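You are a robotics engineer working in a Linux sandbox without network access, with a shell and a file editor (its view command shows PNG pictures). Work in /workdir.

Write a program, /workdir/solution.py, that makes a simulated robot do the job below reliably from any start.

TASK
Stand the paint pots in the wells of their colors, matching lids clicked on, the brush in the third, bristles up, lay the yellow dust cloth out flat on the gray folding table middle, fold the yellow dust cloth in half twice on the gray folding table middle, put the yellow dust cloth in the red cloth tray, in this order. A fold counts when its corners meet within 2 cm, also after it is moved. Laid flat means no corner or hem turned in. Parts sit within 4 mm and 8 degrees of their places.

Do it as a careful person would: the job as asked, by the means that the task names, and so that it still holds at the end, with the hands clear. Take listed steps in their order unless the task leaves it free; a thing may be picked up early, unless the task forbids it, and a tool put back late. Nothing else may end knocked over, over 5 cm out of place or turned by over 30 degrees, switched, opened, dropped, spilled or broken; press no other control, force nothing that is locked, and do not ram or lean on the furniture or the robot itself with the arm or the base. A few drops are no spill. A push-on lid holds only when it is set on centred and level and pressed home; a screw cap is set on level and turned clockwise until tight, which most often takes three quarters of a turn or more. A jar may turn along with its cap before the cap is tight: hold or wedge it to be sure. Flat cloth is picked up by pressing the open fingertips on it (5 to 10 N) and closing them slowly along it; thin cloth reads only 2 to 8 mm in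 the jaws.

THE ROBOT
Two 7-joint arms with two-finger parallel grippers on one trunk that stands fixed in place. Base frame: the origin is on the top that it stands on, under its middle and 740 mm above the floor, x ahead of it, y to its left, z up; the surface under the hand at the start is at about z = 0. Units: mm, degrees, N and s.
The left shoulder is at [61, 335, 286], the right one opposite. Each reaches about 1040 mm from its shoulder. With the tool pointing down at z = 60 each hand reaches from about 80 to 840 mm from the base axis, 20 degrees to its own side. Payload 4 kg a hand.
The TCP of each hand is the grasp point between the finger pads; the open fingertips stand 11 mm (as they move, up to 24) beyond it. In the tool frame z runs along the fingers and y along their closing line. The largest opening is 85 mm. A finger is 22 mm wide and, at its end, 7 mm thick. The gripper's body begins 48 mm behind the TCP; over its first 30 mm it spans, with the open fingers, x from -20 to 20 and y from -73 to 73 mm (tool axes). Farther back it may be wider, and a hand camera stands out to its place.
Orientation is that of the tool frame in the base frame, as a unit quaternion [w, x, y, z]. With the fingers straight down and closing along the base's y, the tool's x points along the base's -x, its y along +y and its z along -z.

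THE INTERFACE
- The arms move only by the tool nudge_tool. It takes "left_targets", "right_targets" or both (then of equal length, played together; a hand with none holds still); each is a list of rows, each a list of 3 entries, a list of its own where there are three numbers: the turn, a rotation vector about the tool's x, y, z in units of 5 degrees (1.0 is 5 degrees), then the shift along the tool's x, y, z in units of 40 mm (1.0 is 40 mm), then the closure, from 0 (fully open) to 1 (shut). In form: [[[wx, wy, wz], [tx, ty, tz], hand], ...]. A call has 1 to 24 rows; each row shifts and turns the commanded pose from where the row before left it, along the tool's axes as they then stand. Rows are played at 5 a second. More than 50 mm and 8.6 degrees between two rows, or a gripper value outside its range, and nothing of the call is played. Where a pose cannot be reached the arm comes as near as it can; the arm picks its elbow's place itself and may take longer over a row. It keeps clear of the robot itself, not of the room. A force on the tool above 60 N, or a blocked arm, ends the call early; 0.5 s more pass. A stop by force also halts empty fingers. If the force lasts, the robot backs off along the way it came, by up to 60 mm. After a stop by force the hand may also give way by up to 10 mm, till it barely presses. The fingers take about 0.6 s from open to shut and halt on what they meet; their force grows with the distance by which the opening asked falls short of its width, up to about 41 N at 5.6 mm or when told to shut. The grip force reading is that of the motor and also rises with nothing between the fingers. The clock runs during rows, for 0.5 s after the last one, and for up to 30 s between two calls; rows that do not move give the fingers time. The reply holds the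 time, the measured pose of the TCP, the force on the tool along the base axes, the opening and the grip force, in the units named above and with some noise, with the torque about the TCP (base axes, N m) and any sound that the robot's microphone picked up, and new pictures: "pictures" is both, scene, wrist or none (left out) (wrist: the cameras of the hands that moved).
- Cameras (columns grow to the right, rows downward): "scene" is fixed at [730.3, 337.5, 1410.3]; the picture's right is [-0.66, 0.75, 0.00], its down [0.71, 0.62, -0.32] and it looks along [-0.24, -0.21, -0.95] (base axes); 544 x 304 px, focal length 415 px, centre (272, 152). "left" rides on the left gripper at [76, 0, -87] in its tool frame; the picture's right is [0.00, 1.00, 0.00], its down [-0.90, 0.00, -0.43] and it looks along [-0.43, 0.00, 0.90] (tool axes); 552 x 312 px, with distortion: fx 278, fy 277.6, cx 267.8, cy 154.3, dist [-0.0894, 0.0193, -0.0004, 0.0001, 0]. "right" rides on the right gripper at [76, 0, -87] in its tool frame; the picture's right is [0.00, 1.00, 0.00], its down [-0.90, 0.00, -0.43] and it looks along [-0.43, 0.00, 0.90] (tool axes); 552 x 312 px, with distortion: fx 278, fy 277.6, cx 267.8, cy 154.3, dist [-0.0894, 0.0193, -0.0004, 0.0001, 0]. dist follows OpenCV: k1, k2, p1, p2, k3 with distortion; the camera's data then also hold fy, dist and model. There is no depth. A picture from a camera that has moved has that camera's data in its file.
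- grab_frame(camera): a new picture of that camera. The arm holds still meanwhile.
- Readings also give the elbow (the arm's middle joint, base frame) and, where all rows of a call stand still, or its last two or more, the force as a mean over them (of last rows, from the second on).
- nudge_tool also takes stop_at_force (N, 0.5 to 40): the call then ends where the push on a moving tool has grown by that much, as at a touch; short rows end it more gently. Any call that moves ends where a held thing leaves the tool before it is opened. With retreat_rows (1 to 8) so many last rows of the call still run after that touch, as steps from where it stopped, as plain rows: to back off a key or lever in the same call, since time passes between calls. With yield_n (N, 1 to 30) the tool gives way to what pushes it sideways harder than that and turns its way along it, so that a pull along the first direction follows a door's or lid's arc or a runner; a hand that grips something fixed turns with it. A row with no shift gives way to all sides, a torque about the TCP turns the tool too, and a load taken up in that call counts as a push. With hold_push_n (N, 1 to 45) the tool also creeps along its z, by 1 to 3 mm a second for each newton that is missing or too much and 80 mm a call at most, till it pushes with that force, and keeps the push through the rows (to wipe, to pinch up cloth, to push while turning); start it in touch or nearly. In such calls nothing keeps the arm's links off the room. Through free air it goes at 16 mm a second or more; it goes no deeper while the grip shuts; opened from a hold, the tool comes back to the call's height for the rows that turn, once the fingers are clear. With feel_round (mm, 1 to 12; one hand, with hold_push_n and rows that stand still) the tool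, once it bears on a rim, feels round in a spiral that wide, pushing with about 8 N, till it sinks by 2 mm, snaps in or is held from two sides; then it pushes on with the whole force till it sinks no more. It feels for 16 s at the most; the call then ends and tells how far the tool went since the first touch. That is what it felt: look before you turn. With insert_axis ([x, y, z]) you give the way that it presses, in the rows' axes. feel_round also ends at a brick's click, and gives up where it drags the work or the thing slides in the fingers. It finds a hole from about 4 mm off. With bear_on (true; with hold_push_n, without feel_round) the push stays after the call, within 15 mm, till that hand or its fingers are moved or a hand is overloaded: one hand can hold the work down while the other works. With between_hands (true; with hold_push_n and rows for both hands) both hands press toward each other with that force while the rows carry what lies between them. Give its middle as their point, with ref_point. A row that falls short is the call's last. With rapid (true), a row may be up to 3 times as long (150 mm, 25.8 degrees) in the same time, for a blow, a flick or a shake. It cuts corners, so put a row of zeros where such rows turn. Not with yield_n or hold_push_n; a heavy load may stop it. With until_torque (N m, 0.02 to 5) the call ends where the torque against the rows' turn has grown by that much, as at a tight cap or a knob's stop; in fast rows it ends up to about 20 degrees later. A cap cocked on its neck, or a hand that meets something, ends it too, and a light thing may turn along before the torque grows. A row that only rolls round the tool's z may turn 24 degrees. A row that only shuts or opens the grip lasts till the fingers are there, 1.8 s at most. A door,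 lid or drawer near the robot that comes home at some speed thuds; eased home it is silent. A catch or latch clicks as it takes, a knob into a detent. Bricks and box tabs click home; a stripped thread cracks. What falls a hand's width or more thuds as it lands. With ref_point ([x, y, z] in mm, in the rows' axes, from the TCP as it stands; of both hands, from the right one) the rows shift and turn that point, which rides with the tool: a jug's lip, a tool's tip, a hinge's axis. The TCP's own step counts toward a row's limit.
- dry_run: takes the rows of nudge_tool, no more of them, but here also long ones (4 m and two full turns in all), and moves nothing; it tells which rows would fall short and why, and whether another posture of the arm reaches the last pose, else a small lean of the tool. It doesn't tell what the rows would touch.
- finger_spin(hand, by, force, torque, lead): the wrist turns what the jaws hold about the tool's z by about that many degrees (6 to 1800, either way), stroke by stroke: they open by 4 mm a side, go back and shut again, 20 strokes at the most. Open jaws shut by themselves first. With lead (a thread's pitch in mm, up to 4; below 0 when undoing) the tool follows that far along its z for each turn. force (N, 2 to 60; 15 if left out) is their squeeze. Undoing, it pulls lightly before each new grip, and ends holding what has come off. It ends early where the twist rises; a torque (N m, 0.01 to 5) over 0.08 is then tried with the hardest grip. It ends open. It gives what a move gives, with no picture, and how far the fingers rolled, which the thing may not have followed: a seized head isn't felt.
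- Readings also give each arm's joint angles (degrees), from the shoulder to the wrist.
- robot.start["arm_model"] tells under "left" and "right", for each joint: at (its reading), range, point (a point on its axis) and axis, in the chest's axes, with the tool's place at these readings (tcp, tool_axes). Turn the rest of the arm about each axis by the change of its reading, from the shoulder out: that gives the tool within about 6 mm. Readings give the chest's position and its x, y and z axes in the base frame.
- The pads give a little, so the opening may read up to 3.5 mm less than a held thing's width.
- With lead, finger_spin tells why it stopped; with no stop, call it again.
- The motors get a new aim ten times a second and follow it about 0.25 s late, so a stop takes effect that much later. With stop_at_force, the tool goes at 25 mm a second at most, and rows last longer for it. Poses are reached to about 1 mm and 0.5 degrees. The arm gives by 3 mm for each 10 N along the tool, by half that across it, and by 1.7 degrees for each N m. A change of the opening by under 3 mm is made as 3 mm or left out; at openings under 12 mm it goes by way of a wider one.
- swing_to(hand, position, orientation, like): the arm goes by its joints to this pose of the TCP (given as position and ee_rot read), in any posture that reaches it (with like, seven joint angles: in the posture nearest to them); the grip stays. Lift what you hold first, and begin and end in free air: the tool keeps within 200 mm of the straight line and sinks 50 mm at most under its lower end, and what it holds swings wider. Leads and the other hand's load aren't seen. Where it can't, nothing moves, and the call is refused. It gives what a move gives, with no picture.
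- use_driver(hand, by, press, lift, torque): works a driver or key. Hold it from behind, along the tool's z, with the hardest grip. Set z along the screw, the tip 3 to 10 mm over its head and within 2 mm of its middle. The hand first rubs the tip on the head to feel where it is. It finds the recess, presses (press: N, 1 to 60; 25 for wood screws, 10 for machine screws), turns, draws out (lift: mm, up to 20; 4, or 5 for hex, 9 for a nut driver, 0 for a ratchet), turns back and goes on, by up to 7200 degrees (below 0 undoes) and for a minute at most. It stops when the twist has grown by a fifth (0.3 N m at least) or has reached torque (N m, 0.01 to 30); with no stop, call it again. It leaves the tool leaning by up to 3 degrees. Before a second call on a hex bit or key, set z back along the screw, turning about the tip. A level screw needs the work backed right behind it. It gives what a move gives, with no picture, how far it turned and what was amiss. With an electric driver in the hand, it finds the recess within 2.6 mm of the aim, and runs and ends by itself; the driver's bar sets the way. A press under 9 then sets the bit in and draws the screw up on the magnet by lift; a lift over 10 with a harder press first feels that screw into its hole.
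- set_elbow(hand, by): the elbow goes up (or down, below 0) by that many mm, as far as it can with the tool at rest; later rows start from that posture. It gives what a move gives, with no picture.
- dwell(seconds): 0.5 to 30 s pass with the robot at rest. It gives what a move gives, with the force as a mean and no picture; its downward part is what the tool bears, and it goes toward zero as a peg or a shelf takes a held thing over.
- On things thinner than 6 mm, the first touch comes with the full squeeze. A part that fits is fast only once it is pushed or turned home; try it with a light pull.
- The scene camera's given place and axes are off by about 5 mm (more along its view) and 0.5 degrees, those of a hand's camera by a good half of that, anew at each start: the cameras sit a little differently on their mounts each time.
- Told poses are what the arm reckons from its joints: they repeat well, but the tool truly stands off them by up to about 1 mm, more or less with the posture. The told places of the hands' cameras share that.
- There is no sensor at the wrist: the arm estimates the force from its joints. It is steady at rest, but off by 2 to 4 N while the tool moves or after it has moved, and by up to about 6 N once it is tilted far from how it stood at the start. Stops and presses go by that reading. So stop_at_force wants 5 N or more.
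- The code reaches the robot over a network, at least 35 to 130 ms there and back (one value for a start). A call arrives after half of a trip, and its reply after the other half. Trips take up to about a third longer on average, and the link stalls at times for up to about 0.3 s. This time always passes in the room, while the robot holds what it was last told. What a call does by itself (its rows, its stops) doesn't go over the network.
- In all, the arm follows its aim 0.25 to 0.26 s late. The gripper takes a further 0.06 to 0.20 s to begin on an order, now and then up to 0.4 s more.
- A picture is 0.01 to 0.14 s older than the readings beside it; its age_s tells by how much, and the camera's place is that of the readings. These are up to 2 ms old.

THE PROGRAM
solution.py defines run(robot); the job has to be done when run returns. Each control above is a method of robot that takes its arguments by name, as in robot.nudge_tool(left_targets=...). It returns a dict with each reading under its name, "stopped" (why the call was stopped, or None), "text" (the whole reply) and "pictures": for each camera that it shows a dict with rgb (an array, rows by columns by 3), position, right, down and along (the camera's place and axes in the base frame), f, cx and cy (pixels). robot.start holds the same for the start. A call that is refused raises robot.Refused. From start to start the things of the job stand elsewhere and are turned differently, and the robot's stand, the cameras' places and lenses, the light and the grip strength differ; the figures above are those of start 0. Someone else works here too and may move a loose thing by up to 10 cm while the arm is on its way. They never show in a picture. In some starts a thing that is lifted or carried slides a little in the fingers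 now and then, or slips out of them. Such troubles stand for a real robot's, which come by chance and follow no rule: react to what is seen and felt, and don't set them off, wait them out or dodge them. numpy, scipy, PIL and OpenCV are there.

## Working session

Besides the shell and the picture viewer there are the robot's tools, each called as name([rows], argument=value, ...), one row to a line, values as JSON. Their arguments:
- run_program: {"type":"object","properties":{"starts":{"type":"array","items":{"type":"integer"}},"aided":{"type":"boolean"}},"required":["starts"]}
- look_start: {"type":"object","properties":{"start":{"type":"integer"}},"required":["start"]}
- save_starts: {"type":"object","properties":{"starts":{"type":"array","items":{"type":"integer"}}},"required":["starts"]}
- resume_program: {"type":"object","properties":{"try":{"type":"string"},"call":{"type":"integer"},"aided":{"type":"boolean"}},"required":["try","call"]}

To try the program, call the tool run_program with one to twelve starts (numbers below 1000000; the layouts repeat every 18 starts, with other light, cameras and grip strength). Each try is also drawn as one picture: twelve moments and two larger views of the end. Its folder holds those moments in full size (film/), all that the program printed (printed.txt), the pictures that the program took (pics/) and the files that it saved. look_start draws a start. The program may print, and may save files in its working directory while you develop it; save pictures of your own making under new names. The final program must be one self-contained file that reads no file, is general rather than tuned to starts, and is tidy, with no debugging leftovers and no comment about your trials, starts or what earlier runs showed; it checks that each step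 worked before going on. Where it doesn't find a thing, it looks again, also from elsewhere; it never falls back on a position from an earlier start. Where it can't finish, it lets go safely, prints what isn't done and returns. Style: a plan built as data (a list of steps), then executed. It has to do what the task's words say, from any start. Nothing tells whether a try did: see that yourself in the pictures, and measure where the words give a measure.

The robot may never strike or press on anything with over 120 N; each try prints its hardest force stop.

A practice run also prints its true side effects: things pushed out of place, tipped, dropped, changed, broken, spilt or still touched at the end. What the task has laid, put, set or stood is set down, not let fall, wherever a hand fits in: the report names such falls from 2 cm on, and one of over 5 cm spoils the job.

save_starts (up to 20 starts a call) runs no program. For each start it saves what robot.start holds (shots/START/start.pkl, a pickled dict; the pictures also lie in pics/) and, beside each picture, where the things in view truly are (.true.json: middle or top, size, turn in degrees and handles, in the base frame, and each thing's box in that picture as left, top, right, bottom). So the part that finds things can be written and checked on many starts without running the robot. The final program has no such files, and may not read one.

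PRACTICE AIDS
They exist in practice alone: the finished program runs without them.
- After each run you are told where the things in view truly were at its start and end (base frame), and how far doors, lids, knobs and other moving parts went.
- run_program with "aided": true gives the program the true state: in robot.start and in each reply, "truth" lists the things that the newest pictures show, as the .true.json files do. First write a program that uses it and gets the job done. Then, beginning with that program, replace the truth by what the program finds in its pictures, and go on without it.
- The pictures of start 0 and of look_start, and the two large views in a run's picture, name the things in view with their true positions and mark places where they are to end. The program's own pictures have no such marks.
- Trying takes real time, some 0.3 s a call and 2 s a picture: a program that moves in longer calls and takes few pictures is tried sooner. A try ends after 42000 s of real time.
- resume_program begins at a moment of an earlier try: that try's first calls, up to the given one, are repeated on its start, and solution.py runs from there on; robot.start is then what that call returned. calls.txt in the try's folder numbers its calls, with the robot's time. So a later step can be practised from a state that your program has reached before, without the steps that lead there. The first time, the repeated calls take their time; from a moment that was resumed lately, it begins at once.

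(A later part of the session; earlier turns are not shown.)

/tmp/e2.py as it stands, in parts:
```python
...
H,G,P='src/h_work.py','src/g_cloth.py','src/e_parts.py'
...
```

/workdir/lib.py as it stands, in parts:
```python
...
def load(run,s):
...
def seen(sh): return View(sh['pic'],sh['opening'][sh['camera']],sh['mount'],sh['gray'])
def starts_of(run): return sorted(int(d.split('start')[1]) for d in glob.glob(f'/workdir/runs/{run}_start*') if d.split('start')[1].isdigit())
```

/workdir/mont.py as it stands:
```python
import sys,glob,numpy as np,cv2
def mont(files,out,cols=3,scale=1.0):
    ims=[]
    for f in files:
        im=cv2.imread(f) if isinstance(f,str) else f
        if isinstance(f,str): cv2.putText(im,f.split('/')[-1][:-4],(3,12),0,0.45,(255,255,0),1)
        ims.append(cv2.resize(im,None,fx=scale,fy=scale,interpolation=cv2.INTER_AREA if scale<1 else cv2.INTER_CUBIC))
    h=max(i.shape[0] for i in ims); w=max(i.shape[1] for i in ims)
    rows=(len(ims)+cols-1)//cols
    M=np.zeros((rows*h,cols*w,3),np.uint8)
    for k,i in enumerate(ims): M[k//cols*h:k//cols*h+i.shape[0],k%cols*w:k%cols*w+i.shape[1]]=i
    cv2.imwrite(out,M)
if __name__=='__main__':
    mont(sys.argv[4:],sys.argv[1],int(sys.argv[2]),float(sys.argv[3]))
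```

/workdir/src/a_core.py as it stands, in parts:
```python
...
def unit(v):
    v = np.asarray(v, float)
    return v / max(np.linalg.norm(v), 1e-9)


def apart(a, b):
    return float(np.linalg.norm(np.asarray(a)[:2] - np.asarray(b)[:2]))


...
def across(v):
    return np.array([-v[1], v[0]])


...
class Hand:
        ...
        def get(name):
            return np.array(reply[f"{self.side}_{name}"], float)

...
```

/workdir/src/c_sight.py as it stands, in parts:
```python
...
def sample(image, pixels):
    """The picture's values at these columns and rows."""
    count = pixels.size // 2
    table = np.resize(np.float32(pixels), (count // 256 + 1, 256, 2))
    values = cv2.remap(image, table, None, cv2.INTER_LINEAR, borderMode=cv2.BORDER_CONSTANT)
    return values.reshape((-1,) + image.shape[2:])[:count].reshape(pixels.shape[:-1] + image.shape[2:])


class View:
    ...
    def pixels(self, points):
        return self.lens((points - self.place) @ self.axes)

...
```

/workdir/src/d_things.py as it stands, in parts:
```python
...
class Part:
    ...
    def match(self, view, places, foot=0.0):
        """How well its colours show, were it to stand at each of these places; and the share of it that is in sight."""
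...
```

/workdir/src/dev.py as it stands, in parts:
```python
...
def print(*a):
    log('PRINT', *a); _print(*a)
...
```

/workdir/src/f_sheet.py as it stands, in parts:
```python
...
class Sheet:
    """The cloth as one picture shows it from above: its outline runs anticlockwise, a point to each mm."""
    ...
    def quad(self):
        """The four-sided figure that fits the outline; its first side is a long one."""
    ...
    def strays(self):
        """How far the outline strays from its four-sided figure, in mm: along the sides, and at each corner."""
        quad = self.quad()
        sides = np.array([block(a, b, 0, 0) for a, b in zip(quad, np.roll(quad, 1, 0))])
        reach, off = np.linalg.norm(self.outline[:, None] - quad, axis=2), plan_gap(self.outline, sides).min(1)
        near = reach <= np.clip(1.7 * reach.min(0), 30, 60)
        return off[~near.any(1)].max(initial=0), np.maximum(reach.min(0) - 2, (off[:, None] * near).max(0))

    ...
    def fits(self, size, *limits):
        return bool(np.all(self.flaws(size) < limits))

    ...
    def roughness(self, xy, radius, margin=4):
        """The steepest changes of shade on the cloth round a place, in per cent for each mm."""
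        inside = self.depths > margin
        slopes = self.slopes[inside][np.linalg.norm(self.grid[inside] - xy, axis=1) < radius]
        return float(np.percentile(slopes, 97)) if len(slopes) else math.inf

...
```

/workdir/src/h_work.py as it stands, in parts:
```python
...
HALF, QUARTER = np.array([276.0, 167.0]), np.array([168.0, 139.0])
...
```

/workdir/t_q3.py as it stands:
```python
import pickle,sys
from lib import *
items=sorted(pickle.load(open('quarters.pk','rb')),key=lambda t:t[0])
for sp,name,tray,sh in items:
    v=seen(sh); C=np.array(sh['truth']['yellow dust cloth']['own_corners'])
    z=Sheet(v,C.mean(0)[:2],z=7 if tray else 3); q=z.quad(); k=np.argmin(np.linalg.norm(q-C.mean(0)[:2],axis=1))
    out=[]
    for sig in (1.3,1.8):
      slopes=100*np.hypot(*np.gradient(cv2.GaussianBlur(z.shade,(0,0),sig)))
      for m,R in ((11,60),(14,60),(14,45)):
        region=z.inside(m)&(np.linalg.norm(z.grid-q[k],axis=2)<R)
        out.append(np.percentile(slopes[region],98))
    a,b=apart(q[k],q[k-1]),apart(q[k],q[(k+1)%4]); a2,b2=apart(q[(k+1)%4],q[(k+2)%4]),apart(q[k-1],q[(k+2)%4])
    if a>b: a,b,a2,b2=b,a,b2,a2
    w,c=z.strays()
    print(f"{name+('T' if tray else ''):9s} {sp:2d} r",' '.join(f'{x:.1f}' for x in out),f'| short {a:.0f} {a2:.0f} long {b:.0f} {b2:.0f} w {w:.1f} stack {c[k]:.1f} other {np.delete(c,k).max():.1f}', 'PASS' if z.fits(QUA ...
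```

```bash
cd /workdir; python3 - <<'E'
import pickle,collections
from lib import *
items=pickle.load(open('quarters.pk','rb'))
print(len(items),collections.Counter((n[:3],t) for _,n,t,_ in items), collections.Counter(sh['tag'] for *_,sh in items))
print([n for _,n,_,_ in items][:5])
have={(n,sh['n']) for _,n,_,sh in items}
new=[]
for s in starts_of('033'):
    for sh in load('033',s):
        c=sh['truth'].get('yellow dust cloth')
        if not c or not sh['tag'].startswith('look<see'): 
            continue
        C=np.array(c['own_corners']); sp=np.linalg.norm(C[:,None]-C,axis=2).max()
        if sp<90 and sh['pose'][2]<330: print(s,sh['n'],sh['tag'],int(sp),sh['pose'][:3].round(),C[:,2])
print(collections.Counter(sh['tag'] for sh in load('033',184)))
E
```

```text
42 Counter({('101', False): 3, ('103', False): 2, ('104', False): 2, ('109', False): 2, ('97:', False): 2, ('97:', True): 2, ('98:', False): 2, ('98:', True): 2, ('99:', False): 2, ('143', False): 2, ('144', False): 2, ('147', False): 2, ('100', False): 1, ('101', True): 1, ('106', False): 1, ('107', False): 1, ('107', True): 1, ('109', True): 1, ('99:', True): 1, ('124', False): 1, ('124', True): 1, ('131', False): 1, ('136', False): 1, ('137', False): 1, ('139', False): 1, ('140', False): 1, ('142', False): 1, ('142', True): 1, ('147', True): 1}) Counter({'look<see<g': 42})
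['100:68', '101:49', '101:59', '101:65', '101:111']
182 49 look<see<g 52 [147.  15. 151.] [ 4. 13. 12.  1.]
182 50 look<see<g 52 [132. -23. 200.] [ 4. 13. 12.  1.]
184 58 look<see<g 30 [187.  37. 147.] [1. 5. 1. 3.]
184 59 look<see<g 30 [167.  30. 199.] [1. 5. 1. 3.]
184 88 look<see<g 23 [188.  37. 147.] [2. 2. 1. 1.]
184 89 look<see<g 23 [170.  36. 199.] [2. 2. 1. 1.]
184 91 look<see<g 21 [380. 534. 148.] [2. 2. 2. 2.]
184 92 look<see<g 21 [374. 534. 199.] [2. 2. 2. 2.]
184 93 look<see<g 22 [381. 549. 149.] [-4.  2.  1.  1.]
184 94 look<see<g 22 [376. 546. 199.] [-4.  2.  1.  1.]
184 96 look<see<g 22 [381. 548. 149.] [-5.  2.  1.  1.]
184 97 look<see<g 22 [375. 547. 198.] [-5.  2.  1.  1.]
184 100 look<see<g 16 [529.  21. 149.] [ 8. 10.  8.  8.]
185 69 look<see<g 84 [232. -15. 149.] [3. 1. 4. 1.]
185 70 look<see<g 84 [213. -17. 199.] [3. 1. 4. 1.]
187 55 look<see<g 20 [188.  37. 148.] [1. 5. 1. 1.]
187 56 look<see<g 20 [167.  33. 198.] [1. 5. 1. 1.]
187 58 look<see<g 20 [381. 538. 149.] [-1.  4. -1. -1.]
187 59 look<see<g 21 [381. 552. 149.] [-7.  2. -5. -4.]
187 60 look<see<g 21 [381. 552. 149.] [-8.  1. -6. -5.]
187 63 look<see<g 17 [527.  38. 148.] [ 5. 11.  6.  5.]
188 48 look<see<g 30 [168. -12. 148.] [1. 4. 3. 1.]
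188 49 look<see<g 30 [146. -12. 199.] [1. 4. 3. 1.]
188 85 look<see<g 14 [168. -11. 149.] [2. 2. 4. 1.]
188 86 look<see<g 14 [144. -13. 199.] [2. 2. 4. 1.]
189 69 look<see<g 33 [176.  -3. 149.] [ 1. 12.  3.  2.]
189 70 look<see<g 33 [161.  -6. 200.] [ 1. 12.  3.  2.]
191 53 look<see<g 26 [217.  69. 149.] [1. 8. 1. 4.]
191 54 look<see<g 26 [201.  64. 199.] [1. 8. 1. 4.]
191 98 look<see<g 20 [218.  70. 149.] [4. 1. 3. 3.]
191 99 look<see<g 20 [199.  68. 198.] [4. 1. 3. 3.]
193 75 look<see<g 37 [218.  -3. 147.] [1. 1. 3. 2.]
193 76 look<see<g 37 [197.   2. 199.] [1. 1. 3. 2.]
196 60 look<see<g 37 [168. -14. 149.] [1. 2. 1. 1.]
196 61 look<see<g 37 [147. -17. 199.] [1. 2. 1. 1.]
196 89 look<see<g 10 [168. -13. 148.] [1. 7. 2. 2.]
196 90 look<see<g 10 [148. -15. 199.] [1. 7. 2. 2.]
196 92 look<see<g 11 [380. 487. 148.] [1. 6. 2. 2.]
196 93 look<see<g 13 [380. 499. 148.] [-5.  4.  0.  1.]
196 96 look<see<g 11 [ 418. -144.  148.] [ 5. 12.  9.  8.]
196 97 look<see<g 11 [ 414. -148.  198.] [ 5. 12.  9.  8.]
204 53 look<see<g 27 [186.  36. 149.] [1. 5. 1. 2.]
204 54 look<see<g 27 [165.  34. 199.] [1. 5. 1. 2.]
204 91 look<see<g 21 [186.  37. 150.] [5. 3. 1. 7.]
204 92 look<see<g 21 [170.  35. 199.] [5. 3. 1. 7.]
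204 94 look<see<g 19 [382. 536. 149.] [ 4.  2. -1.  6.]
204 95 look<see<g 20 [382. 550. 148.] [ 4.  1. -6.  6.]
204 96 look<see<g 20 [370. 542. 198.] [ 4.  1. -6.  6.]
204 99 look<see<g 23 [ 529. -102.  149.] [13. 10.  5. 13.]
204 100 look<see<g 23 [ 529. -104.  199.] [13. 10.  5. 13.]
Counter({'look<see<g': 34, 'still_there<pick<fit_in': 15, 'pinch': 15, 'glide': 10, 'sight<insert<fit_in': 5, 'sits<fit_in<execute': 5, 'look<calibrate<survey': 4, 'wings<g<fold_once': 4, 'look<survey<execute': 3, 'look<lay_flat<execute': 2, 'take_edge': 2, 'look<stow<execute': 1, 'in stow': 1})
```

```bash
cd /workdir; cp quarters.pk quarters_old.pk; python3 - <<'E'
import pickle
from lib import *
items=pickle.load(open('quarters_old.pk','rb'))
pick={182:[50],184:[59,89,100],185:[70],187:[56,63],188:[49,86],189:[70],191:[54,99],193:[76],196:[61,90,97],204:[54,92,100]}
for s,ns in pick.items():
    S=load('033',s)
    for n in ns:
        sh=S[n]; C=np.array(sh['truth']['yellow dust cloth']['own_corners']); sp=np.linalg.norm(C[:,None]-C,axis=2).max()
        items.append((int(round(sp)),f'{s}:{n}',sh['pose'][0]>400,sh))
pickle.dump(items,open('quarters.pk','wb'))
E
python3 t_q3.py
```

```text
Traceback (most recent call last):
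  File "/workdir/t_q3.py", line 11, in <module>
    region=z.inside(m)&(np.linalg.norm(z.grid-q[k],axis=2)<R)
           ^^^^^^^^
AttributeError: 'Sheet' object has no attribute 'inside'
```

```bash
cd /workdir; cat > t_q3.py <<'E'
import pickle,sys
from lib import *
items=sorted(pickle.load(open('quarters.pk','rb')),key=lambda t:(t[2],t[0])); ims=[]
for sp,name,tray,sh in items:
    v=seen(sh); C=np.array(sh['truth']['yellow dust cloth']['own_corners'])
    z=Sheet(v,C.mean(0)[:2],z=7 if tray else 3); q=z.quad(); k=np.argmin(np.linalg.norm(q-C.mean(0)[:2],axis=1))
    out=[z.roughness(q[k],R,m) for R,m in ((60,13),(60,9),(45,7),(90,13))]
    a,b=apart(q[k],q[k-1]),apart(q[k],q[(k+1)%4]); a2,b2=apart(q[(k+1)%4],q[(k+2)%4]),apart(q[k-1],q[(k+2)%4])
    if a>b: a,b,a2,b2=b,a,b2,a2
    w,c=z.strays()
    ok=z.fits(QUARTER,*((12,12,8,16) if tray else (10,8,6,9.5))) and out[0]<2.9
    print(f"{name+('T' if tray else ''):9s} {sp:2d} r",' '.join(f'{x:.1f}' for x in out),f'| short {a:.0f} {a2:.0f} long {b:.0f} {b2:.0f} w {w:.1f} stack {c[k]:.1f} other {np.delete(c,k).max():.1f} area {z.area/100:.0f}', 'PASS' if ok else '')
    u=unit(q[k]-q[(k+2)%4]); g=np.arange(-75,35,.42); P=q[k]-g[::-1,None,None]*-u+np.arange(-65,65,.42)[None,:,None]*across(u)
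    im=np.clip(sample(v.light,v.pixels(np.dstack([P,0*P[...,0]+(7 if tray else 3)])))[...,::-1]*135,0,255).astype('u1').copy()
    for p in C:
        d=p[:2]-q[k]; cv2.circle(im,(int((d@across(u)+65)/.42),int((35-d@u)/.42)),2,(255,0,0),-1)
    cv2.putText(im,f"{name} {sp}{' T' if tray else ''}{' PASS' if ok else ''}",(3,14),0,.5,(0,0,255),1); ims.append((tray,sp,im))
mont([im for t,sp,im in ims if not t and sp<=24][:36],'v/a.png',6)
E
python3 t_q3.py
```

```text
97:62     10 r 1.0 1.1 1.7 1.2 | short 144 145 long 169 168 w 1.2 stack 4.5 other 5.8 area 246 PASS
196:90    10 r 1.1 1.3 1.7 1.3 | short 142 140 long 173 163 w 2.4 stack 2.6 other 4.0 area 239 PASS
107:48    11 r 0.9 0.9 1.0 0.9 | short 142 135 long 166 172 w 2.5 stack 2.3 other 7.4 area 234 PASS
99:61     11 r 1.2 1.4 2.5 1.2 | short 142 144 long 172 168 w 1.5 stack 1.3 other 6.0 area 245 PASS
101:49    13 r 1.2 1.2 1.0 1.1 | short 139 137 long 166 171 w 1.3 stack 1.9 other 8.7 area 234 PASS
98:104    13 r 1.1 1.1 1.1 1.1 | short 143 141 long 168 168 w 1.2 stack 1.7 other 5.3 area 242 PASS
142:58    14 r 1.1 1.2 1.3 1.1 | short 145 143 long 167 169 w 1.4 stack 3.2 other 2.2 area 245 PASS
188:86    14 r 1.5 1.5 1.4 1.4 | short 140 130 long 169 171 w 7.2 stack 1.3 other 3.1 area 230 
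124:68    15 r 1.1 1.2 1.2 1.1 | short 133 143 long 167 172 w 4.1 stack 2.2 other 8.5 area 238 PASS
147:77    15 r 1.7 1.9 2.8 1.9 | short 142 143 long 172 169 w 2.5 stack 1.7 other 8.3 area 241 PASS
98:59     16 r 1.0 1.1 1.1 1.1 | short 143 138 long 170 166 w 1.5 stack 1.8 other 5.1 area 238 PASS
101:111   17 r 1.4 1.4 1.3 1.5 | short 146 140 long 173 170 w 1.2 stack 3.9 other 2.1 area 249 PASS
103:119   17 r 1.9 2.0 2.8 1.6 | short 148 131 long 173 163 w 1.9 stack 4.8 other 6.5 area 235 
109:69    17 r 2.0 2.0 1.5 2.0 | short 139 143 long 168 164 w 2.6 stack 1.4 other 3.0 area 236 PASS
97:104    18 r 0.9 1.0 0.9 1.2 | short 144 143 long 166 170 w 0.9 stack 2.1 other 2.5 area 243 PASS
101:65    19 r 1.6 1.6 1.7 2.9 | short 134 137 long 169 165 w 3.7 stack 5.9 other 11.5 area 225 
140:53    19 r 1.4 1.6 1.7 1.3 | short 148 140 long 177 167 w 2.1 stack 8.8 other 9.0 area 245 
109:103   20 r 1.2 1.2 1.2 1.3 | short 137 141 long 167 169 w 6.6 stack 2.6 other 4.6 area 235 
191:99    20 r 1.2 1.2 1.3 1.1 | short 144 143 long 169 168 w 1.3 stack 2.8 other 4.2 area 245 PASS
187:56    21 r 1.1 1.1 1.2 1.2 | short 142 136 long 171 165 w 1.4 stack 3.4 other 8.0 area 235 PASS
204:92    21 r 1.2 2.8 3.0 1.8 | short 144 135 long 174 172 w 4.4 stack 7.5 other 8.8 area 238 PASS
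103:95    22 r 2.2 2.5 3.7 1.9 | short 152 139 long 176 164 w 1.2 stack 10.2 other 7.9 area 247 
143:106   23 r 1.6 1.6 1.8 1.4 | short 137 140 long 167 169 w 3.3 stack 0.9 other 2.5 area 236 PASS
144:71    23 r 1.3 1.6 1.7 1.6 | short 143 136 long 179 163 w 4.0 stack 4.1 other 10.8 area 237 
144:97    23 r 1.4 1.5 2.1 2.0 | short 144 133 long 164 173 w 4.8 stack 7.4 other 11.6 area 233 
184:89    23 r 1.1 1.2 1.4 1.6 | short 143 138 long 176 163 w 1.4 stack 7.6 other 5.6 area 238 PASS
100:68    24 r 3.5 3.3 3.9 2.4 | short 147 132 long 171 161 w 3.0 stack 8.3 other 11.2 area 230 
99:104    24 r 4.0 4.0 3.8 2.7 | short 146 139 long 169 172 w 3.0 stack 7.2 other 8.6 area 243 
137:54    24 r 1.6 3.1 3.2 1.3 | short 144 136 long 182 163 w 2.1 stack 7.6 other 11.9 area 242 
191:54    27 r 1.2 1.4 2.5 1.2 | short 155 136 long 177 167 w 1.9 stack 12.3 other 7.7 area 248 
204:54    28 r 1.0 1.2 1.4 1.2 | short 153 139 long 172 163 w 2.9 stack 6.7 other 8.5 area 244 
184:59    30 r 1.0 2.2 3.8 1.2 | short 150 138 long 175 171 w 3.6 stack 14.3 other 7.4 area 246 
188:49    30 r 1.7 3.4 3.4 1.3 | short 145 132 long 186 168 w 3.0 stack 18.2 other 6.9 area 241 
136:48    31 r 1.9 2.3 3.0 1.6 | short 161 127 long 169 164 w 3.1 stack 13.2 other 5.7 area 238 
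131:63    33 r 4.6 4.1 3.6 3.3 | short 155 139 long 165 174 w 0.8 stack 16.9 other 5.0 area 249 
189:70    33 r 4.4 4.5 4.1 1.7 | short 144 141 long 188 169 w 1.9 stack 16.0 other 4.0 area 252 
104:86    35 r 1.7 1.7 1.4 1.9 | short 161 140 long 165 172 w 2.5 stack 7.4 other 2.5 area 254 
139:49    35 r 2.7 3.1 3.2 2.2 | short 167 140 long 177 170 w 7.9 stack 10.2 other 10.1 area 262 
196:61    37 r 2.0 2.1 2.0 1.3 | short 159 138 long 167 171 w 1.6 stack 17.2 other 3.6 area 250 
193:76    38 r 3.5 3.5 3.9 2.4 | short 148 137 long 175 173 w 8.4 stack 15.7 other 7.9 area 243 
104:62    42 r 1.8 2.3 2.0 1.6 | short 159 129 long 174 172 w 6.7 stack 19.4 other 7.2 area 249 
106:67    50 r 5.9 5.6 5.7 5.7 | short 146 143 long 167 161 w 4.8 stack 5.9 other 5.1 area 238 
182:50    53 r 1.7 1.9 1.7 1.8 | short 148 147 long 165 169 w 9.9 stack 8.8 other 8.8 area 247 
147:92    63 r 3.5 3.3 2.8 3.1 | short 142 142 long 168 167 w 4.4 stack 4.1 other 14.2 area 236 
143:79    69 r 1.6 1.6 1.6 1.3 | short 133 139 long 166 182 w 14.7 stack 1.8 other 5.2 area 240 
185:70    84 r 1.5 1.5 1.5 1.3 | short 147 136 long 166 174 w 1.2 stack 2.5 other 6.6 area 241 PASS
107:62T    9 r 0.9 0.9 1.7 0.9 | short 137 139 long 167 172 w 2.0 stack 3.0 other 12.4 area 233 PASS
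109:79T   10 r 1.4 1.3 1.3 1.3 | short 131 142 long 165 170 w 2.2 stack 2.0 other 4.4 area 230 PASS
97:73T    10 r 1.1 2.4 4.7 1.1 | short 141 138 long 166 171 w 2.5 stack 5.6 other 2.7 area 236 PASS
99:73T    10 r 1.0 1.5 3.5 1.3 | short 135 143 long 162 175 w 2.8 stack 3.7 other 5.7 area 238 PASS
98:69T    11 r 1.3 1.3 1.2 1.1 | short 142 144 long 163 171 w 1.1 stack 3.5 other 1.4 area 242 PASS
124:79T   11 r 1.1 1.2 1.5 1.0 | short 131 141 long 168 168 w 2.6 stack 4.9 other 5.6 area 232 PASS
97:114T   12 r 1.1 1.2 3.3 1.7 | short 145 140 long 168 170 w 1.1 stack 5.8 other 3.1 area 243 PASS
196:97T   12 r 1.4 1.4 2.9 1.3 | short 135 136 long 165 168 w 2.9 stack 3.2 other 5.5 area 229 PASS
142:68T   13 r 1.0 1.2 3.3 1.1 | short 141 140 long 166 169 w 1.8 stack 4.8 other 3.5 area 238 PASS
98:114T   14 r 1.0 1.1 1.2 1.0 | short 144 140 long 170 171 w 1.3 stack 3.8 other 2.4 area 245 PASS
101:59T   15 r 1.1 1.2 1.5 1.5 | short 142 134 long 167 172 w 2.9 stack 3.8 other 9.4 area 234 PASS
184:100T  16 r 1.3 3.0 6.5 1.5 | short 148 138 long 175 165 w 1.9 stack 6.4 other 9.3 area 243 PASS
187:63T   18 r 1.2 4.2 5.0 1.1 | short 146 138 long 173 162 w 2.8 stack 12.2 other 10.6 area 237 PASS
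204:100T  24 r 2.9 3.2 3.8 2.0 | short 145 127 long 179 164 w 5.9 stack 11.4 other 16.7 area 229 
147:86T   33 r 9.2 8.6 4.9 6.0 | short 147 138 long 164 170 w 2.1 stack 4.7 other 6.2 area 238 
```

View /workdir/v/a.png

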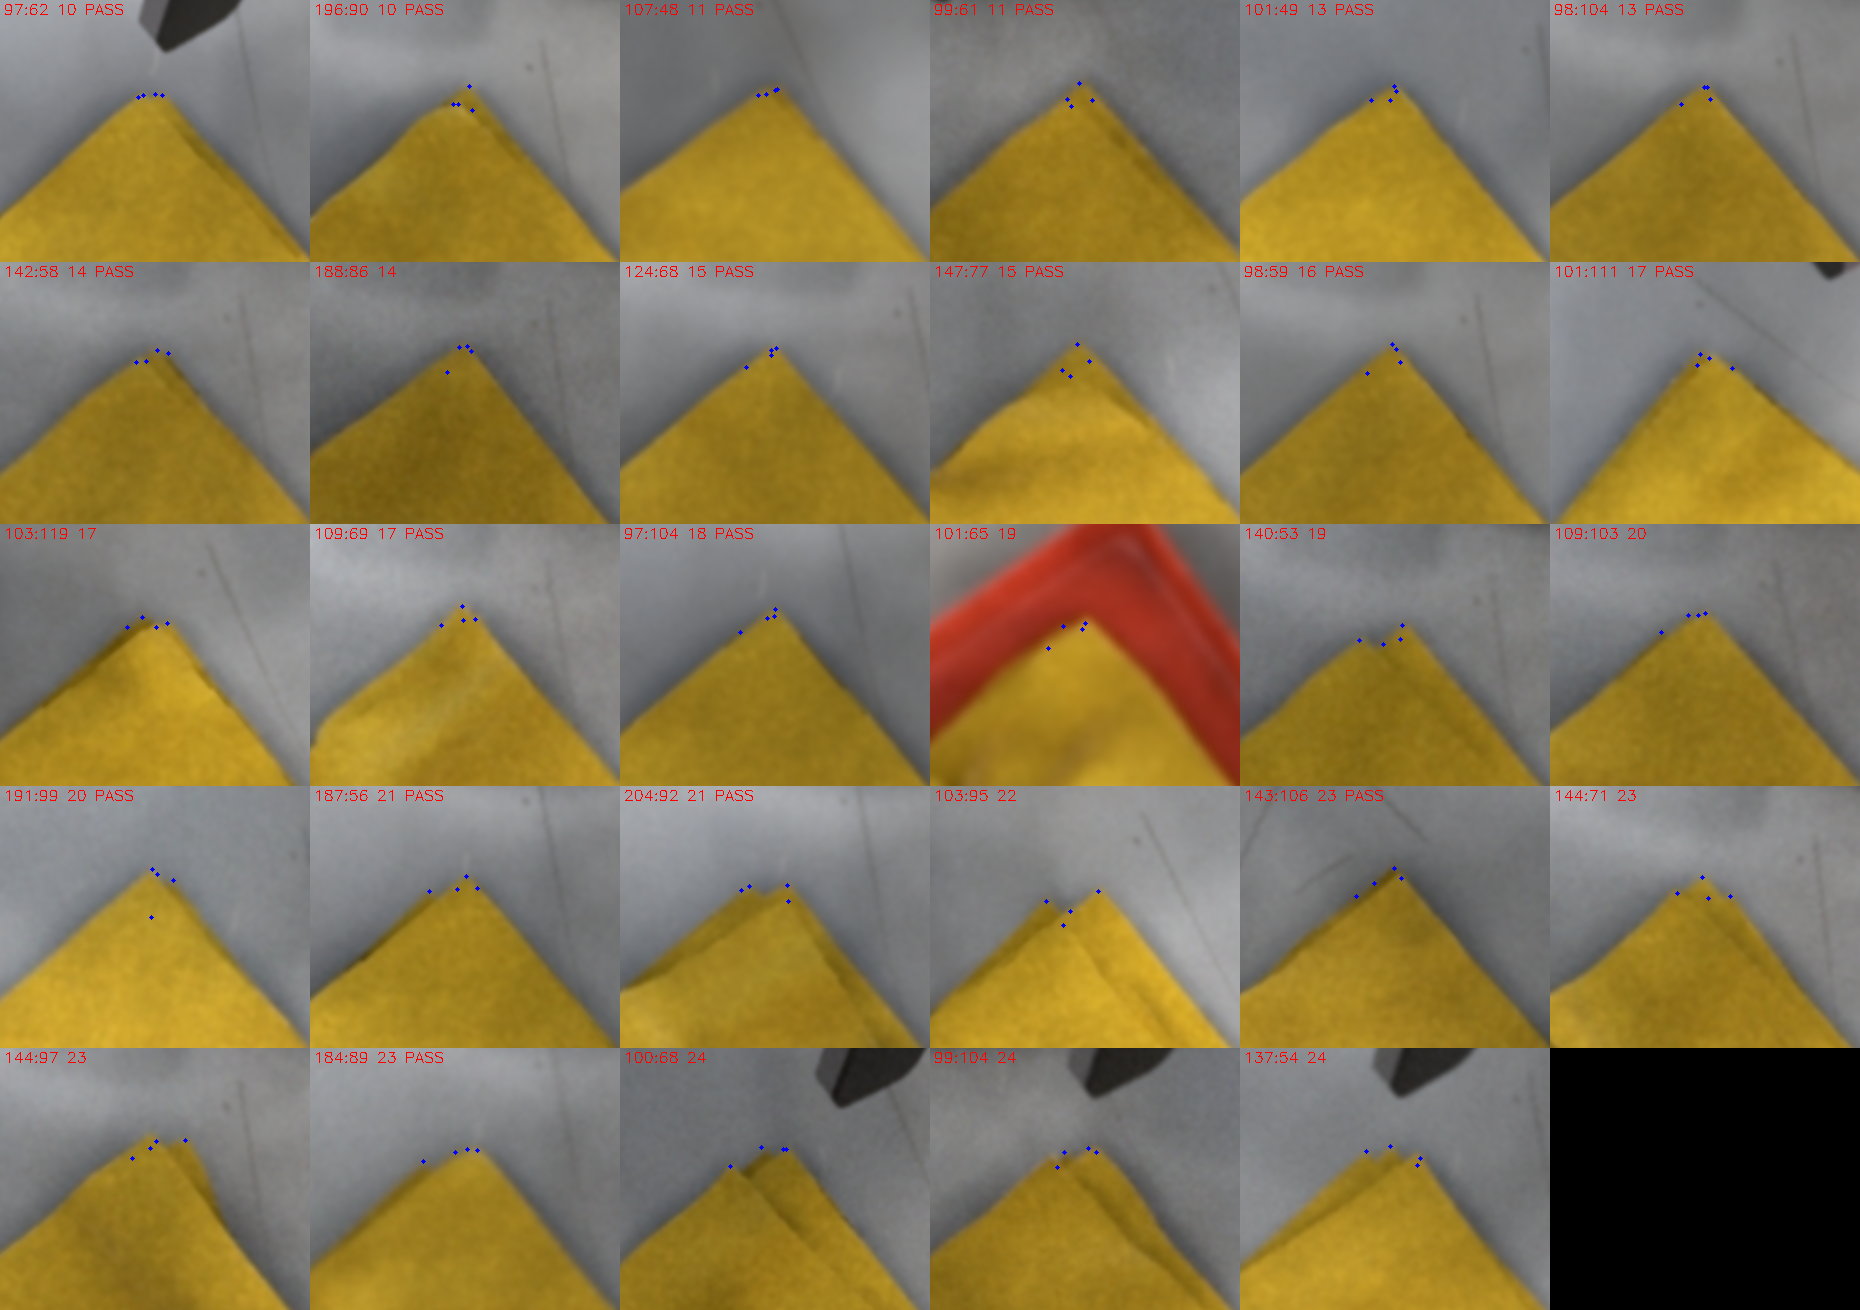

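```bash
cd /workdir; python3 t_round.py 028 030 031 033 | tail -12; for r in 027 028 030 031; do for d in runs/${r}_start*; do grep -h "^EV\|^PRINT" $d/log.txt | grep -A3 "pinch F2" | tr '\n' ' ' | sed 's/EV [0-9]* pinch F2/\n&/g' | grep put_back | sed -E 's/EV ([0-9]+) pinch F2 (\[[^]]*\]).*span ([0-9]+).*wings ([^ ]*) .*/\1 \2 \3 \4/' | sed "s|^|$r ${d##*start} |"; done; done
```

```text
the first fold is not    n 17 finished 10 total/finished 520 median 312
done                     n 13 finished 5 total/finished 721 median 292
the green pot slipped    n 2 finished 2 total/finished 518 median 518
the cream pot slipped    n 1 finished 1 total/finished 309 median 309
the cloth does not lie   n 3 finished 1 total/finished 717 median 254
the cream lid is not w   n 2 finished 2 total/finished 509 median 509
a corner of the folded   n 1 finished 0 total/finished 158 median 0
the green lid slipped    n 2 finished 2 total/finished 358 median 358
the fingers missed the   n 1 finished 0 total/finished 193 median 0
the brush slipped from   n 1 finished 1 total/finished 445 median 445
the cream pot is not w   n 1 finished 0 total/finished 1158 median 0
the middles of the clo   n 1 finished 0 total/finished 51 median 0
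027 86 462 [4.  5.2] 134 [[[93,94],[106,107]],[[101,101],[106,110]]]
027 92 849 [3.7 4.8] 135 [[[106,107],[107,108]],[[96,98],[100,100]]]
027 95 558 [4.  4.8] 134 [[[96,99],[107,107]],[[103,105],[98,99]]]
027 95 857 [4.  3.6] 135 [[[94,97],[108,111]],[[98,101],[102,110]]]
028 100 343 [3.9 3.6] 114 [[[100,101],[98,99]],[[96,97],[98,99]]]
028 100 382 [12.5  3.6] 113 [[[99,100],[nan,nan]],[[97,97],[97,98]]]
028 100 588 [3.9 3.9] 113 [[[99,101],[96,97]],[[95,95],[101,103]]]
028 103 816 [3.9 6.4] 114 [[[97,99],[95,96]],[[98,98],[99,101]]]
028 104 455 [3.6 2.8] 134 [[[101,104],[97,98]],[[109,111],[99,101]]]
028 106 608 [4.4 4. ] 134 [[[94,96],[102,103]],[[98,98],[98,102]]]
028 108 494 [4.  2.9] 135 [[[98,99],[95,95]],[[106,106],[94,98]]]
028 109 336 [3.2 3.5] 114 [[[103,104],[113,117]],[[98,99],[100,105]]]
028 109 380 [3.5 3.5] 111 [[[95,96],[95,97]],[[nan,nan],[nan,nan]]]
030 123 540 [4.3 6.5] 134 [[[93,97],[103,103]],[[98,99],[101,101]]]
030 125 429 [5.3 3.6] 134 [[[97,98],[96,97]],[[97,98],[103,104]]]
030 125 978 [4.8 3.9] 135 [[[98,99],[95,96]],[[96,96],[100,101]]]
030 128 393 [4.1 4.3] 134 [[[105,106],[96,96]],[[95,96],[97,97]]]
030 135 830 [6.1 4.5] 136 [[[93,94],[nan,nan]],[[99,99],[100,101]]]
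030 136 780 [6.4 2.8] 132 [[[100,101],[99,100]],[[99,100],[96,97]]]
030 137 876 [4.7 2.9] 134 [[[99,100],[100,101]],[[108,109],[95,98]]]
031 143 529 [3.6 4. ] 113 [[[104,105],[97,99]],[[103,112],[98,99]]]
031 145 346 [3.2 4.4] 115 [[[99,99],[98,98]],[[97,97],[101,102]]]
031 148 654 [3.2 3.6] 113 [[[106,109],[100,101]],[[101,107],[97,99]]]
031 148 918 [3.2 3.6] 114 [[[102,102],[101,102]],[[100,108],[99,101]]]
```

```bash
cd /workdir; python3 t_round.py 028 030 031 033 | grep -v "^0" | head; python3 t_round.py 028 030 031 033 | grep "^0" | cut -c1-260
```

```text
start                    n 39 finished 35 total/finished 328 median 174
both layers of the clo   n 14 finished 9 total/finished 495 median 162
the second fold is not   n 22 finished 17 total/finished 405 median 276
the first fold is not    n 17 finished 10 total/finished 520 median 312
done                     n 13 finished 5 total/finished 721 median 292
the green pot slipped    n 2 finished 2 total/finished 518 median 518
the cream pot slipped    n 1 finished 1 total/finished 309 median 309
the cloth does not lie   n 3 finished 1 total/finished 717 median 254
the cream lid is not w   n 2 finished 2 total/finished 509 median 509
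a corner of the folded   n 1 finished 0 total/finished 158 median 0
028 100 L10 168 [start 90s 1] [both layers of the clo 96s 1] [the second fold is not 300s 5] [the first fold is not  94s 1]
028 101 L11 169 [start 78s 1] [done 656s 10]
028 103 L13 [the green pot slipped  552s 7] [the first fold is not  94s 1] [the second fold is not 181s 3]
028 104 L14 168 [start 200s 3] [the second fold is not 214s 3] [the second fold is not >352s 6]
028 105 L15 [the cream pot slipped  309s 2] !the arm was blocked (a [the first fold is not  680s 8] [the first fold is not  >33s 1]
028 106 L16 166 [start 359s 4] [the cloth does not lie >437s 6]
028 107 L17 165 [start 92s 1] [the cloth does not lie 254s 4] [the first fold is not  253s 5] [the first fold is not  >83s 2]
028 108 L0 151 [start 256s 4] [both layers of the clo 637s 8]
028 109 L1 [the cream lid is not w 174s 1] [both layers of the clo 86s 1] [done 194s 3] !the arm was blocked (h [a corner of the folded >158s 2]
028 97 L7 183 [start 272s 4] [done 291s 4] !PRINT all done [done >2s 0]
028 98 L8 159 [start 217s 3] [done 310s 5] !PRINT all done [done >2s 0]
028 99 L9 [the green lid slipped  246s 3] [done 292s 5] [the fingers missed the >193s 4]
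030 123 L15 168 [start 289s 4] [both layers of the clo >636s 8]
030 124 L16 171 [start 448s 5] [done >371s 6]
030 125 L17 162 [start 174s 2] [both layers of the clo 228s 3] [the first fold is not  167s 2] [both layers of the clo 162s 2]
030 126 L0 164 [start 572s 8] !the arm was blocked (f [the first fold is not  376s 5]
030 128 L2 161 [start 147s 2] [both layers of the clo >798s 12]
030 129 L3 172 !the cloth does not com [start >1027s 16]
030 130 L4 [the brush slipped from 445s 6] [the first fold is not  456s 6]
030 131 L5 192 [start 286s 4] !the cloth is held too  [the second fold is not >619s 11]
030 135 L9 165 [start 152s 2] [the first fold is not  371s 5] [both layers of the clo >362s 6]
030 136 L10 166 [start 90s 1] [the second fold is not 329s 6] [both layers of the clo 104s 1] [the first fold is not  >249s 4]
030 137 L11 169 [start 145s 2] [the second fold is not 374s 5] [both layers of the clo >315s 5]
030 139 L13 167 [start 127s 2] [the second fold is not >791s 13]
031 140 L14 171 [start 131s 2] [the second fold is not 195s 3] [the first fold is not  >528s 10]
031 141 L15 !the cloth does not com [the cream pot is not w >1158s 15]
031 142 L16 165 [start 275s 3] [done >534s 8]
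031 143 L17 158 [start 288s 4] [both layers of the clo 131s 2] [the second fold is not 206s 3]
031 144 L0 174 [start 438s 6] [the second fold is not 226s 3] [the second fold is not >124s 2]
031 145 L1 172 [start 88s 1] [both layers of the clo 465s 6] [the first fold is not  >310s 5]
031 146 L2 190 [start 150s 2] [the first fold is not  589s 8] [the first fold is not  >149s 2]
031 147 L3 !the green lid is not w [the green lid slipped  470s 6] [done >421s 7]
031 148 L4 [the green pot slipped  485s 5] [both layers of the clo 165s 2] [both layers of the clo >272s 4]
031 149 L5 181 [start 168s 2] [the first fold is not  210s 3] !the cloth is held too  [the first fold is not  >552s 11]
031 150 L6 164 !the arm was blocked; t [start >1028s 15]
031 151 L7 162 !the cloth does not com [start >1036s 15]
033 180 L0 165 [start >933s 10]
033 182 L2 167 [start 107s 1] [the second fold is not 301s 3] [the middles of the clo >51s 0]
033 183 L3 [the cream lid is not w 845s 10]
033 184 L4 170 [start 217s 2] [the second fold is not 285s 4] !PRINT all done [done >2s 0]
033 185 L5 176 [start 222s 2] [the second fold is not 423s 6]
033 187 L7 162 [start 205s 2] [done >532s 8]
033 188 L8 168 [start 123s 1] [the second fold is not 271s 4] [the second fold is not >173s 3]
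033 189 L9 164 [start 314s 4] [the second fold is not 248s 3]
033 191 L11 167 [start 146s 2] [the second fold is not 276s 3]
033 193 L13 172 [start 163s 2] [the second fold is not 322s 4]
033 196 L16 163 [start 296s 2] [the second fold is not 272s 3] !PRINT all done [done >2s 0]
033 204 L6 157 [start 131s 1] [the second fold is not 399s 5] [the cloth does not lie >26s 1]
```

```bash
cd /workdir; diff -rq src old/src_033; grep -n "PATIENCE" src/*.py; sed -n 1,20p src/a_core.py; grep -n "class Body" -A40 src/*.py | head -70
```

```text
src/a_core.py:13:PATIENCE = 3300.0               # s after which a step that has failed is not tried again
src/h_work.py:34:        return float(np.interp(self.body.reply["clock"] / PATIENCE, (0.45, 0.8, 0.95), (1, 1.15, 1.35)))
src/h_work.py:222:            if self.body.reply["clock"] > PATIENCE:
src/i_main.py:53:            if not step.back_to or not repeats or body.reply["clock"] > PATIENCE:
import contextlib
import dataclasses
import functools
import itertools
import math
import re

import cv2
import numpy as np
from scipy import ndimage, optimize
from scipy.spatial.transform import Rotation

PATIENCE = 3300.0               # s after which a step that has failed is not tried again
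FULL_OPEN = 85.0
CAMERA_TILT = 25.5
CAMERA_PLACE = np.array([76.0, 0.0, -87.0])
WRIST_TO_TCP = 309.5
GIVE = 0.3                      # mm that the arm gives along the tool for each newton
JOINT_GIVE = np.array([0.07, 0.075, 0.06, 0.05, 0, 0, 0])       # degrees that each joint gives for each N m

src/b_plan.py:159:class Body:
src/b_plan.py-160-    """The robot's controls."""
src/b_plan.py-161-
src/b_plan.py-162-    def __init__(self, robot):
src/b_plan.py-163-        self.robot = robot
src/b_plan.py-164-        self.left, self.right = self.hands = [Hand(side, robot.start) for side in ("left", "right")]
src/b_plan.py-165-        self.reply = robot.start
src/b_plan.py-166-        self.heard, self.row_reached = "", 0
src/b_plan.py-167-        self.table = table_top(1e4)
src/b_plan.py-168-        self.things = lambda: []
src/b_plan.py-169-
src/b_plan.py-170-    def blocks(self):
src/b_plan.py-171-        """The table's top and then all that stands on it."""
src/b_plan.py-172-        return [self.table] + self.things()
src/b_plan.py-173-
src/b_plan.py-174-    def other(self, hand):
src/b_plan.py-175-        return self.right if hand is self.left else self.left
src/b_plan.py-176-
src/b_plan.py-177-    def take(self, reply):
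src/b_plan.py-178-        self.reply = reply
src/b_plan.py-179-        self.heard += reply["text"]
src/b_plan.py-180-        for hand in self.hands:
src/b_plan.py-181-            hand.read(reply)
src/b_plan.py-182-        return reply["stopped"]
src/b_plan.py-183-
src/b_plan.py-184-    @staticmethod
src/b_plan.py-185-    def row(a, b):
src/b_plan.py-186-        axes = axes_of(a)
src/b_plan.py-187-        spin = Rotation.from_matrix(axes.T @ axes_of(b)).as_rotvec(degrees=True) / 5
src/b_plan.py-188-        return [spin.tolist(), (axes.T @ (b[:3] - a[:3]) / 40).tolist(), float(np.clip(1 - b[6] / FULL_OPEN, 0, 1))]
src/b_plan.py-189-
src/b_plan.py-190-    def foresee(self, rows):
src/b_plan.py-191-        """For each hand at each of its rows: how far its elbow will have swung, and the arm's gap to the rest of the robot."""
src/b_plan.py-192-        trials = [Rehearsal(hand, [poses], [self.table], 1, True) for hand, poses in rows.items()]
src/b_plan.py-193-        between = gap_between(trials[0].balls, COARSE_RADII, trials[1].balls, COARSE_RADII) if len(trials) == 2 else math.inf
src/b_plan.py-194-        return (np.array([trial.swivel[0] for trial in trials]),
src/b_plan.py-195-                np.array([np.minimum(trial.trunk_gap, between + 12)[0, ::4] for trial in trials]))
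src/b_plan.py-196-
src/b_plan.py-197-    def make_room(self, rows):
src/b_plan.py-198-        """Raises the elbows if these rows would take an arm too near the rest of the robot; tells whether there is room."""
src/b_plan.py-199-        if self.foresee(rows)[1].min() >= 14:
```

```bash
cd /workdir; ls runs | sed 's/_start.*//' | uniq -c | tr '\n' ' '; echo; cat > /tmp/rt2.py <<'E'
import glob,re,sys,numpy as np
# real seconds per row for plain moves, against the number of tries still running
for r in sys.argv[1:]:
    tries=[]
    for d in sorted(glob.glob(f'runs/{r}_start*')):
        try: T=np.array([(float(m.group(1)),float(m.group(2))) for l in open(d+'/log.txt') for m in [re.match(r'\[([\d.]+)\].* real (\d+)',l)] if m])
        except: continue
        if len(T): tries.append((T[:,0],np.cumsum(T[:,1])))
    if not tries: continue
    ends=np.sort([t[1][-1] for t in tries]); c,w=max(tries,key=lambda t:t[1][-1]); out=[]
    for k in (12,9,6,3,2,1):
        if k>len(ends): continue
        a=ends[-k-1] if k<len(ends) else ends[0]*.6; b=ends[-k+{12:0,9:2,6:2,3:0,2:0,1:0}[k]]
        ds=np.interp(b,w,c)-np.interp(a,w,c)
        if ds>25: out.append(f'{k}:{(b-a)/ds:.1f}({ds:.0f}s)')
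    print(r,len(tries),ends.astype(int)[[0,-1]],*out)
E
python3 /tmp/rt2.py 015 016 017 018 019 020 021 022 023 024 025 026 027 028 029 030 031 032 033
```

```text
      1 002       1 003       4 004      12 005      12 006      12 007       1 008       1 009      12 010      12 011      12 012      12 013      12 014      12 015      12 016      12 017      12 018      12 019      12 020      12 021      12 022      12 023      12 024      12 025      12 026      12 027      12 028      12 029      12 030      12 031      12 032      12 033 
015 12 [1297 4464] 12:6.9(75s) 9:8.6(32s) 6:8.6(34s)
016 12 [ 377 1632] 12:4.9(31s) 9:6.0(125s) 6:8.0(49s)
017 12 [1523 2292] 12:6.5(93s) 1:3.6(41s)
018 12 [ 472 1364] 12:5.4(35s) 1:3.3(116s)
019 12 [ 592 1712] 9:9.8(57s)
020 12 [3669 4099] 12:6.9(212s)
021 12 [2318 2836] 12:8.1(115s)
022 12 [2463 3554] 12:6.6(148s) 9:5.8(29s)
023 12 [1076 1402] 12:4.2(102s) 2:2.3(34s)
024 12 [1019 1298] 12:4.5(90s)
025 12 [4415 4968] 12:7.5(237s)
026 12 [3018 3646] 12:5.0(242s) 9:2.8(27s)
027 12 [2805 5231] 12:6.1(184s) 9:3.9(73s) 6:5.2(50s) 3:4.6(29s)
028 12 [7389 9415] 12:9.1(325s) 9:7.8(38s) 6:5.7(44s) 1:7.7(54s)
029 12 [634 924] 12:2.9(88s) 9:3.0(31s)
030 12 [6026 6661] 12:6.1(395s) 6:3.4(30s)
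031 12 [7951 8940] 12:6.3(505s) 6:6.0(52s) 3:4.9(33s) 2:3.6(39s)
032 12 [ 472 3127] 12:3.0(63s) 6:2.8(33s) 1:6.4(26s)
033 12 [5135 5810] 12:5.1(402s) 6:5.9(28s) 3:6.7(28s)
```

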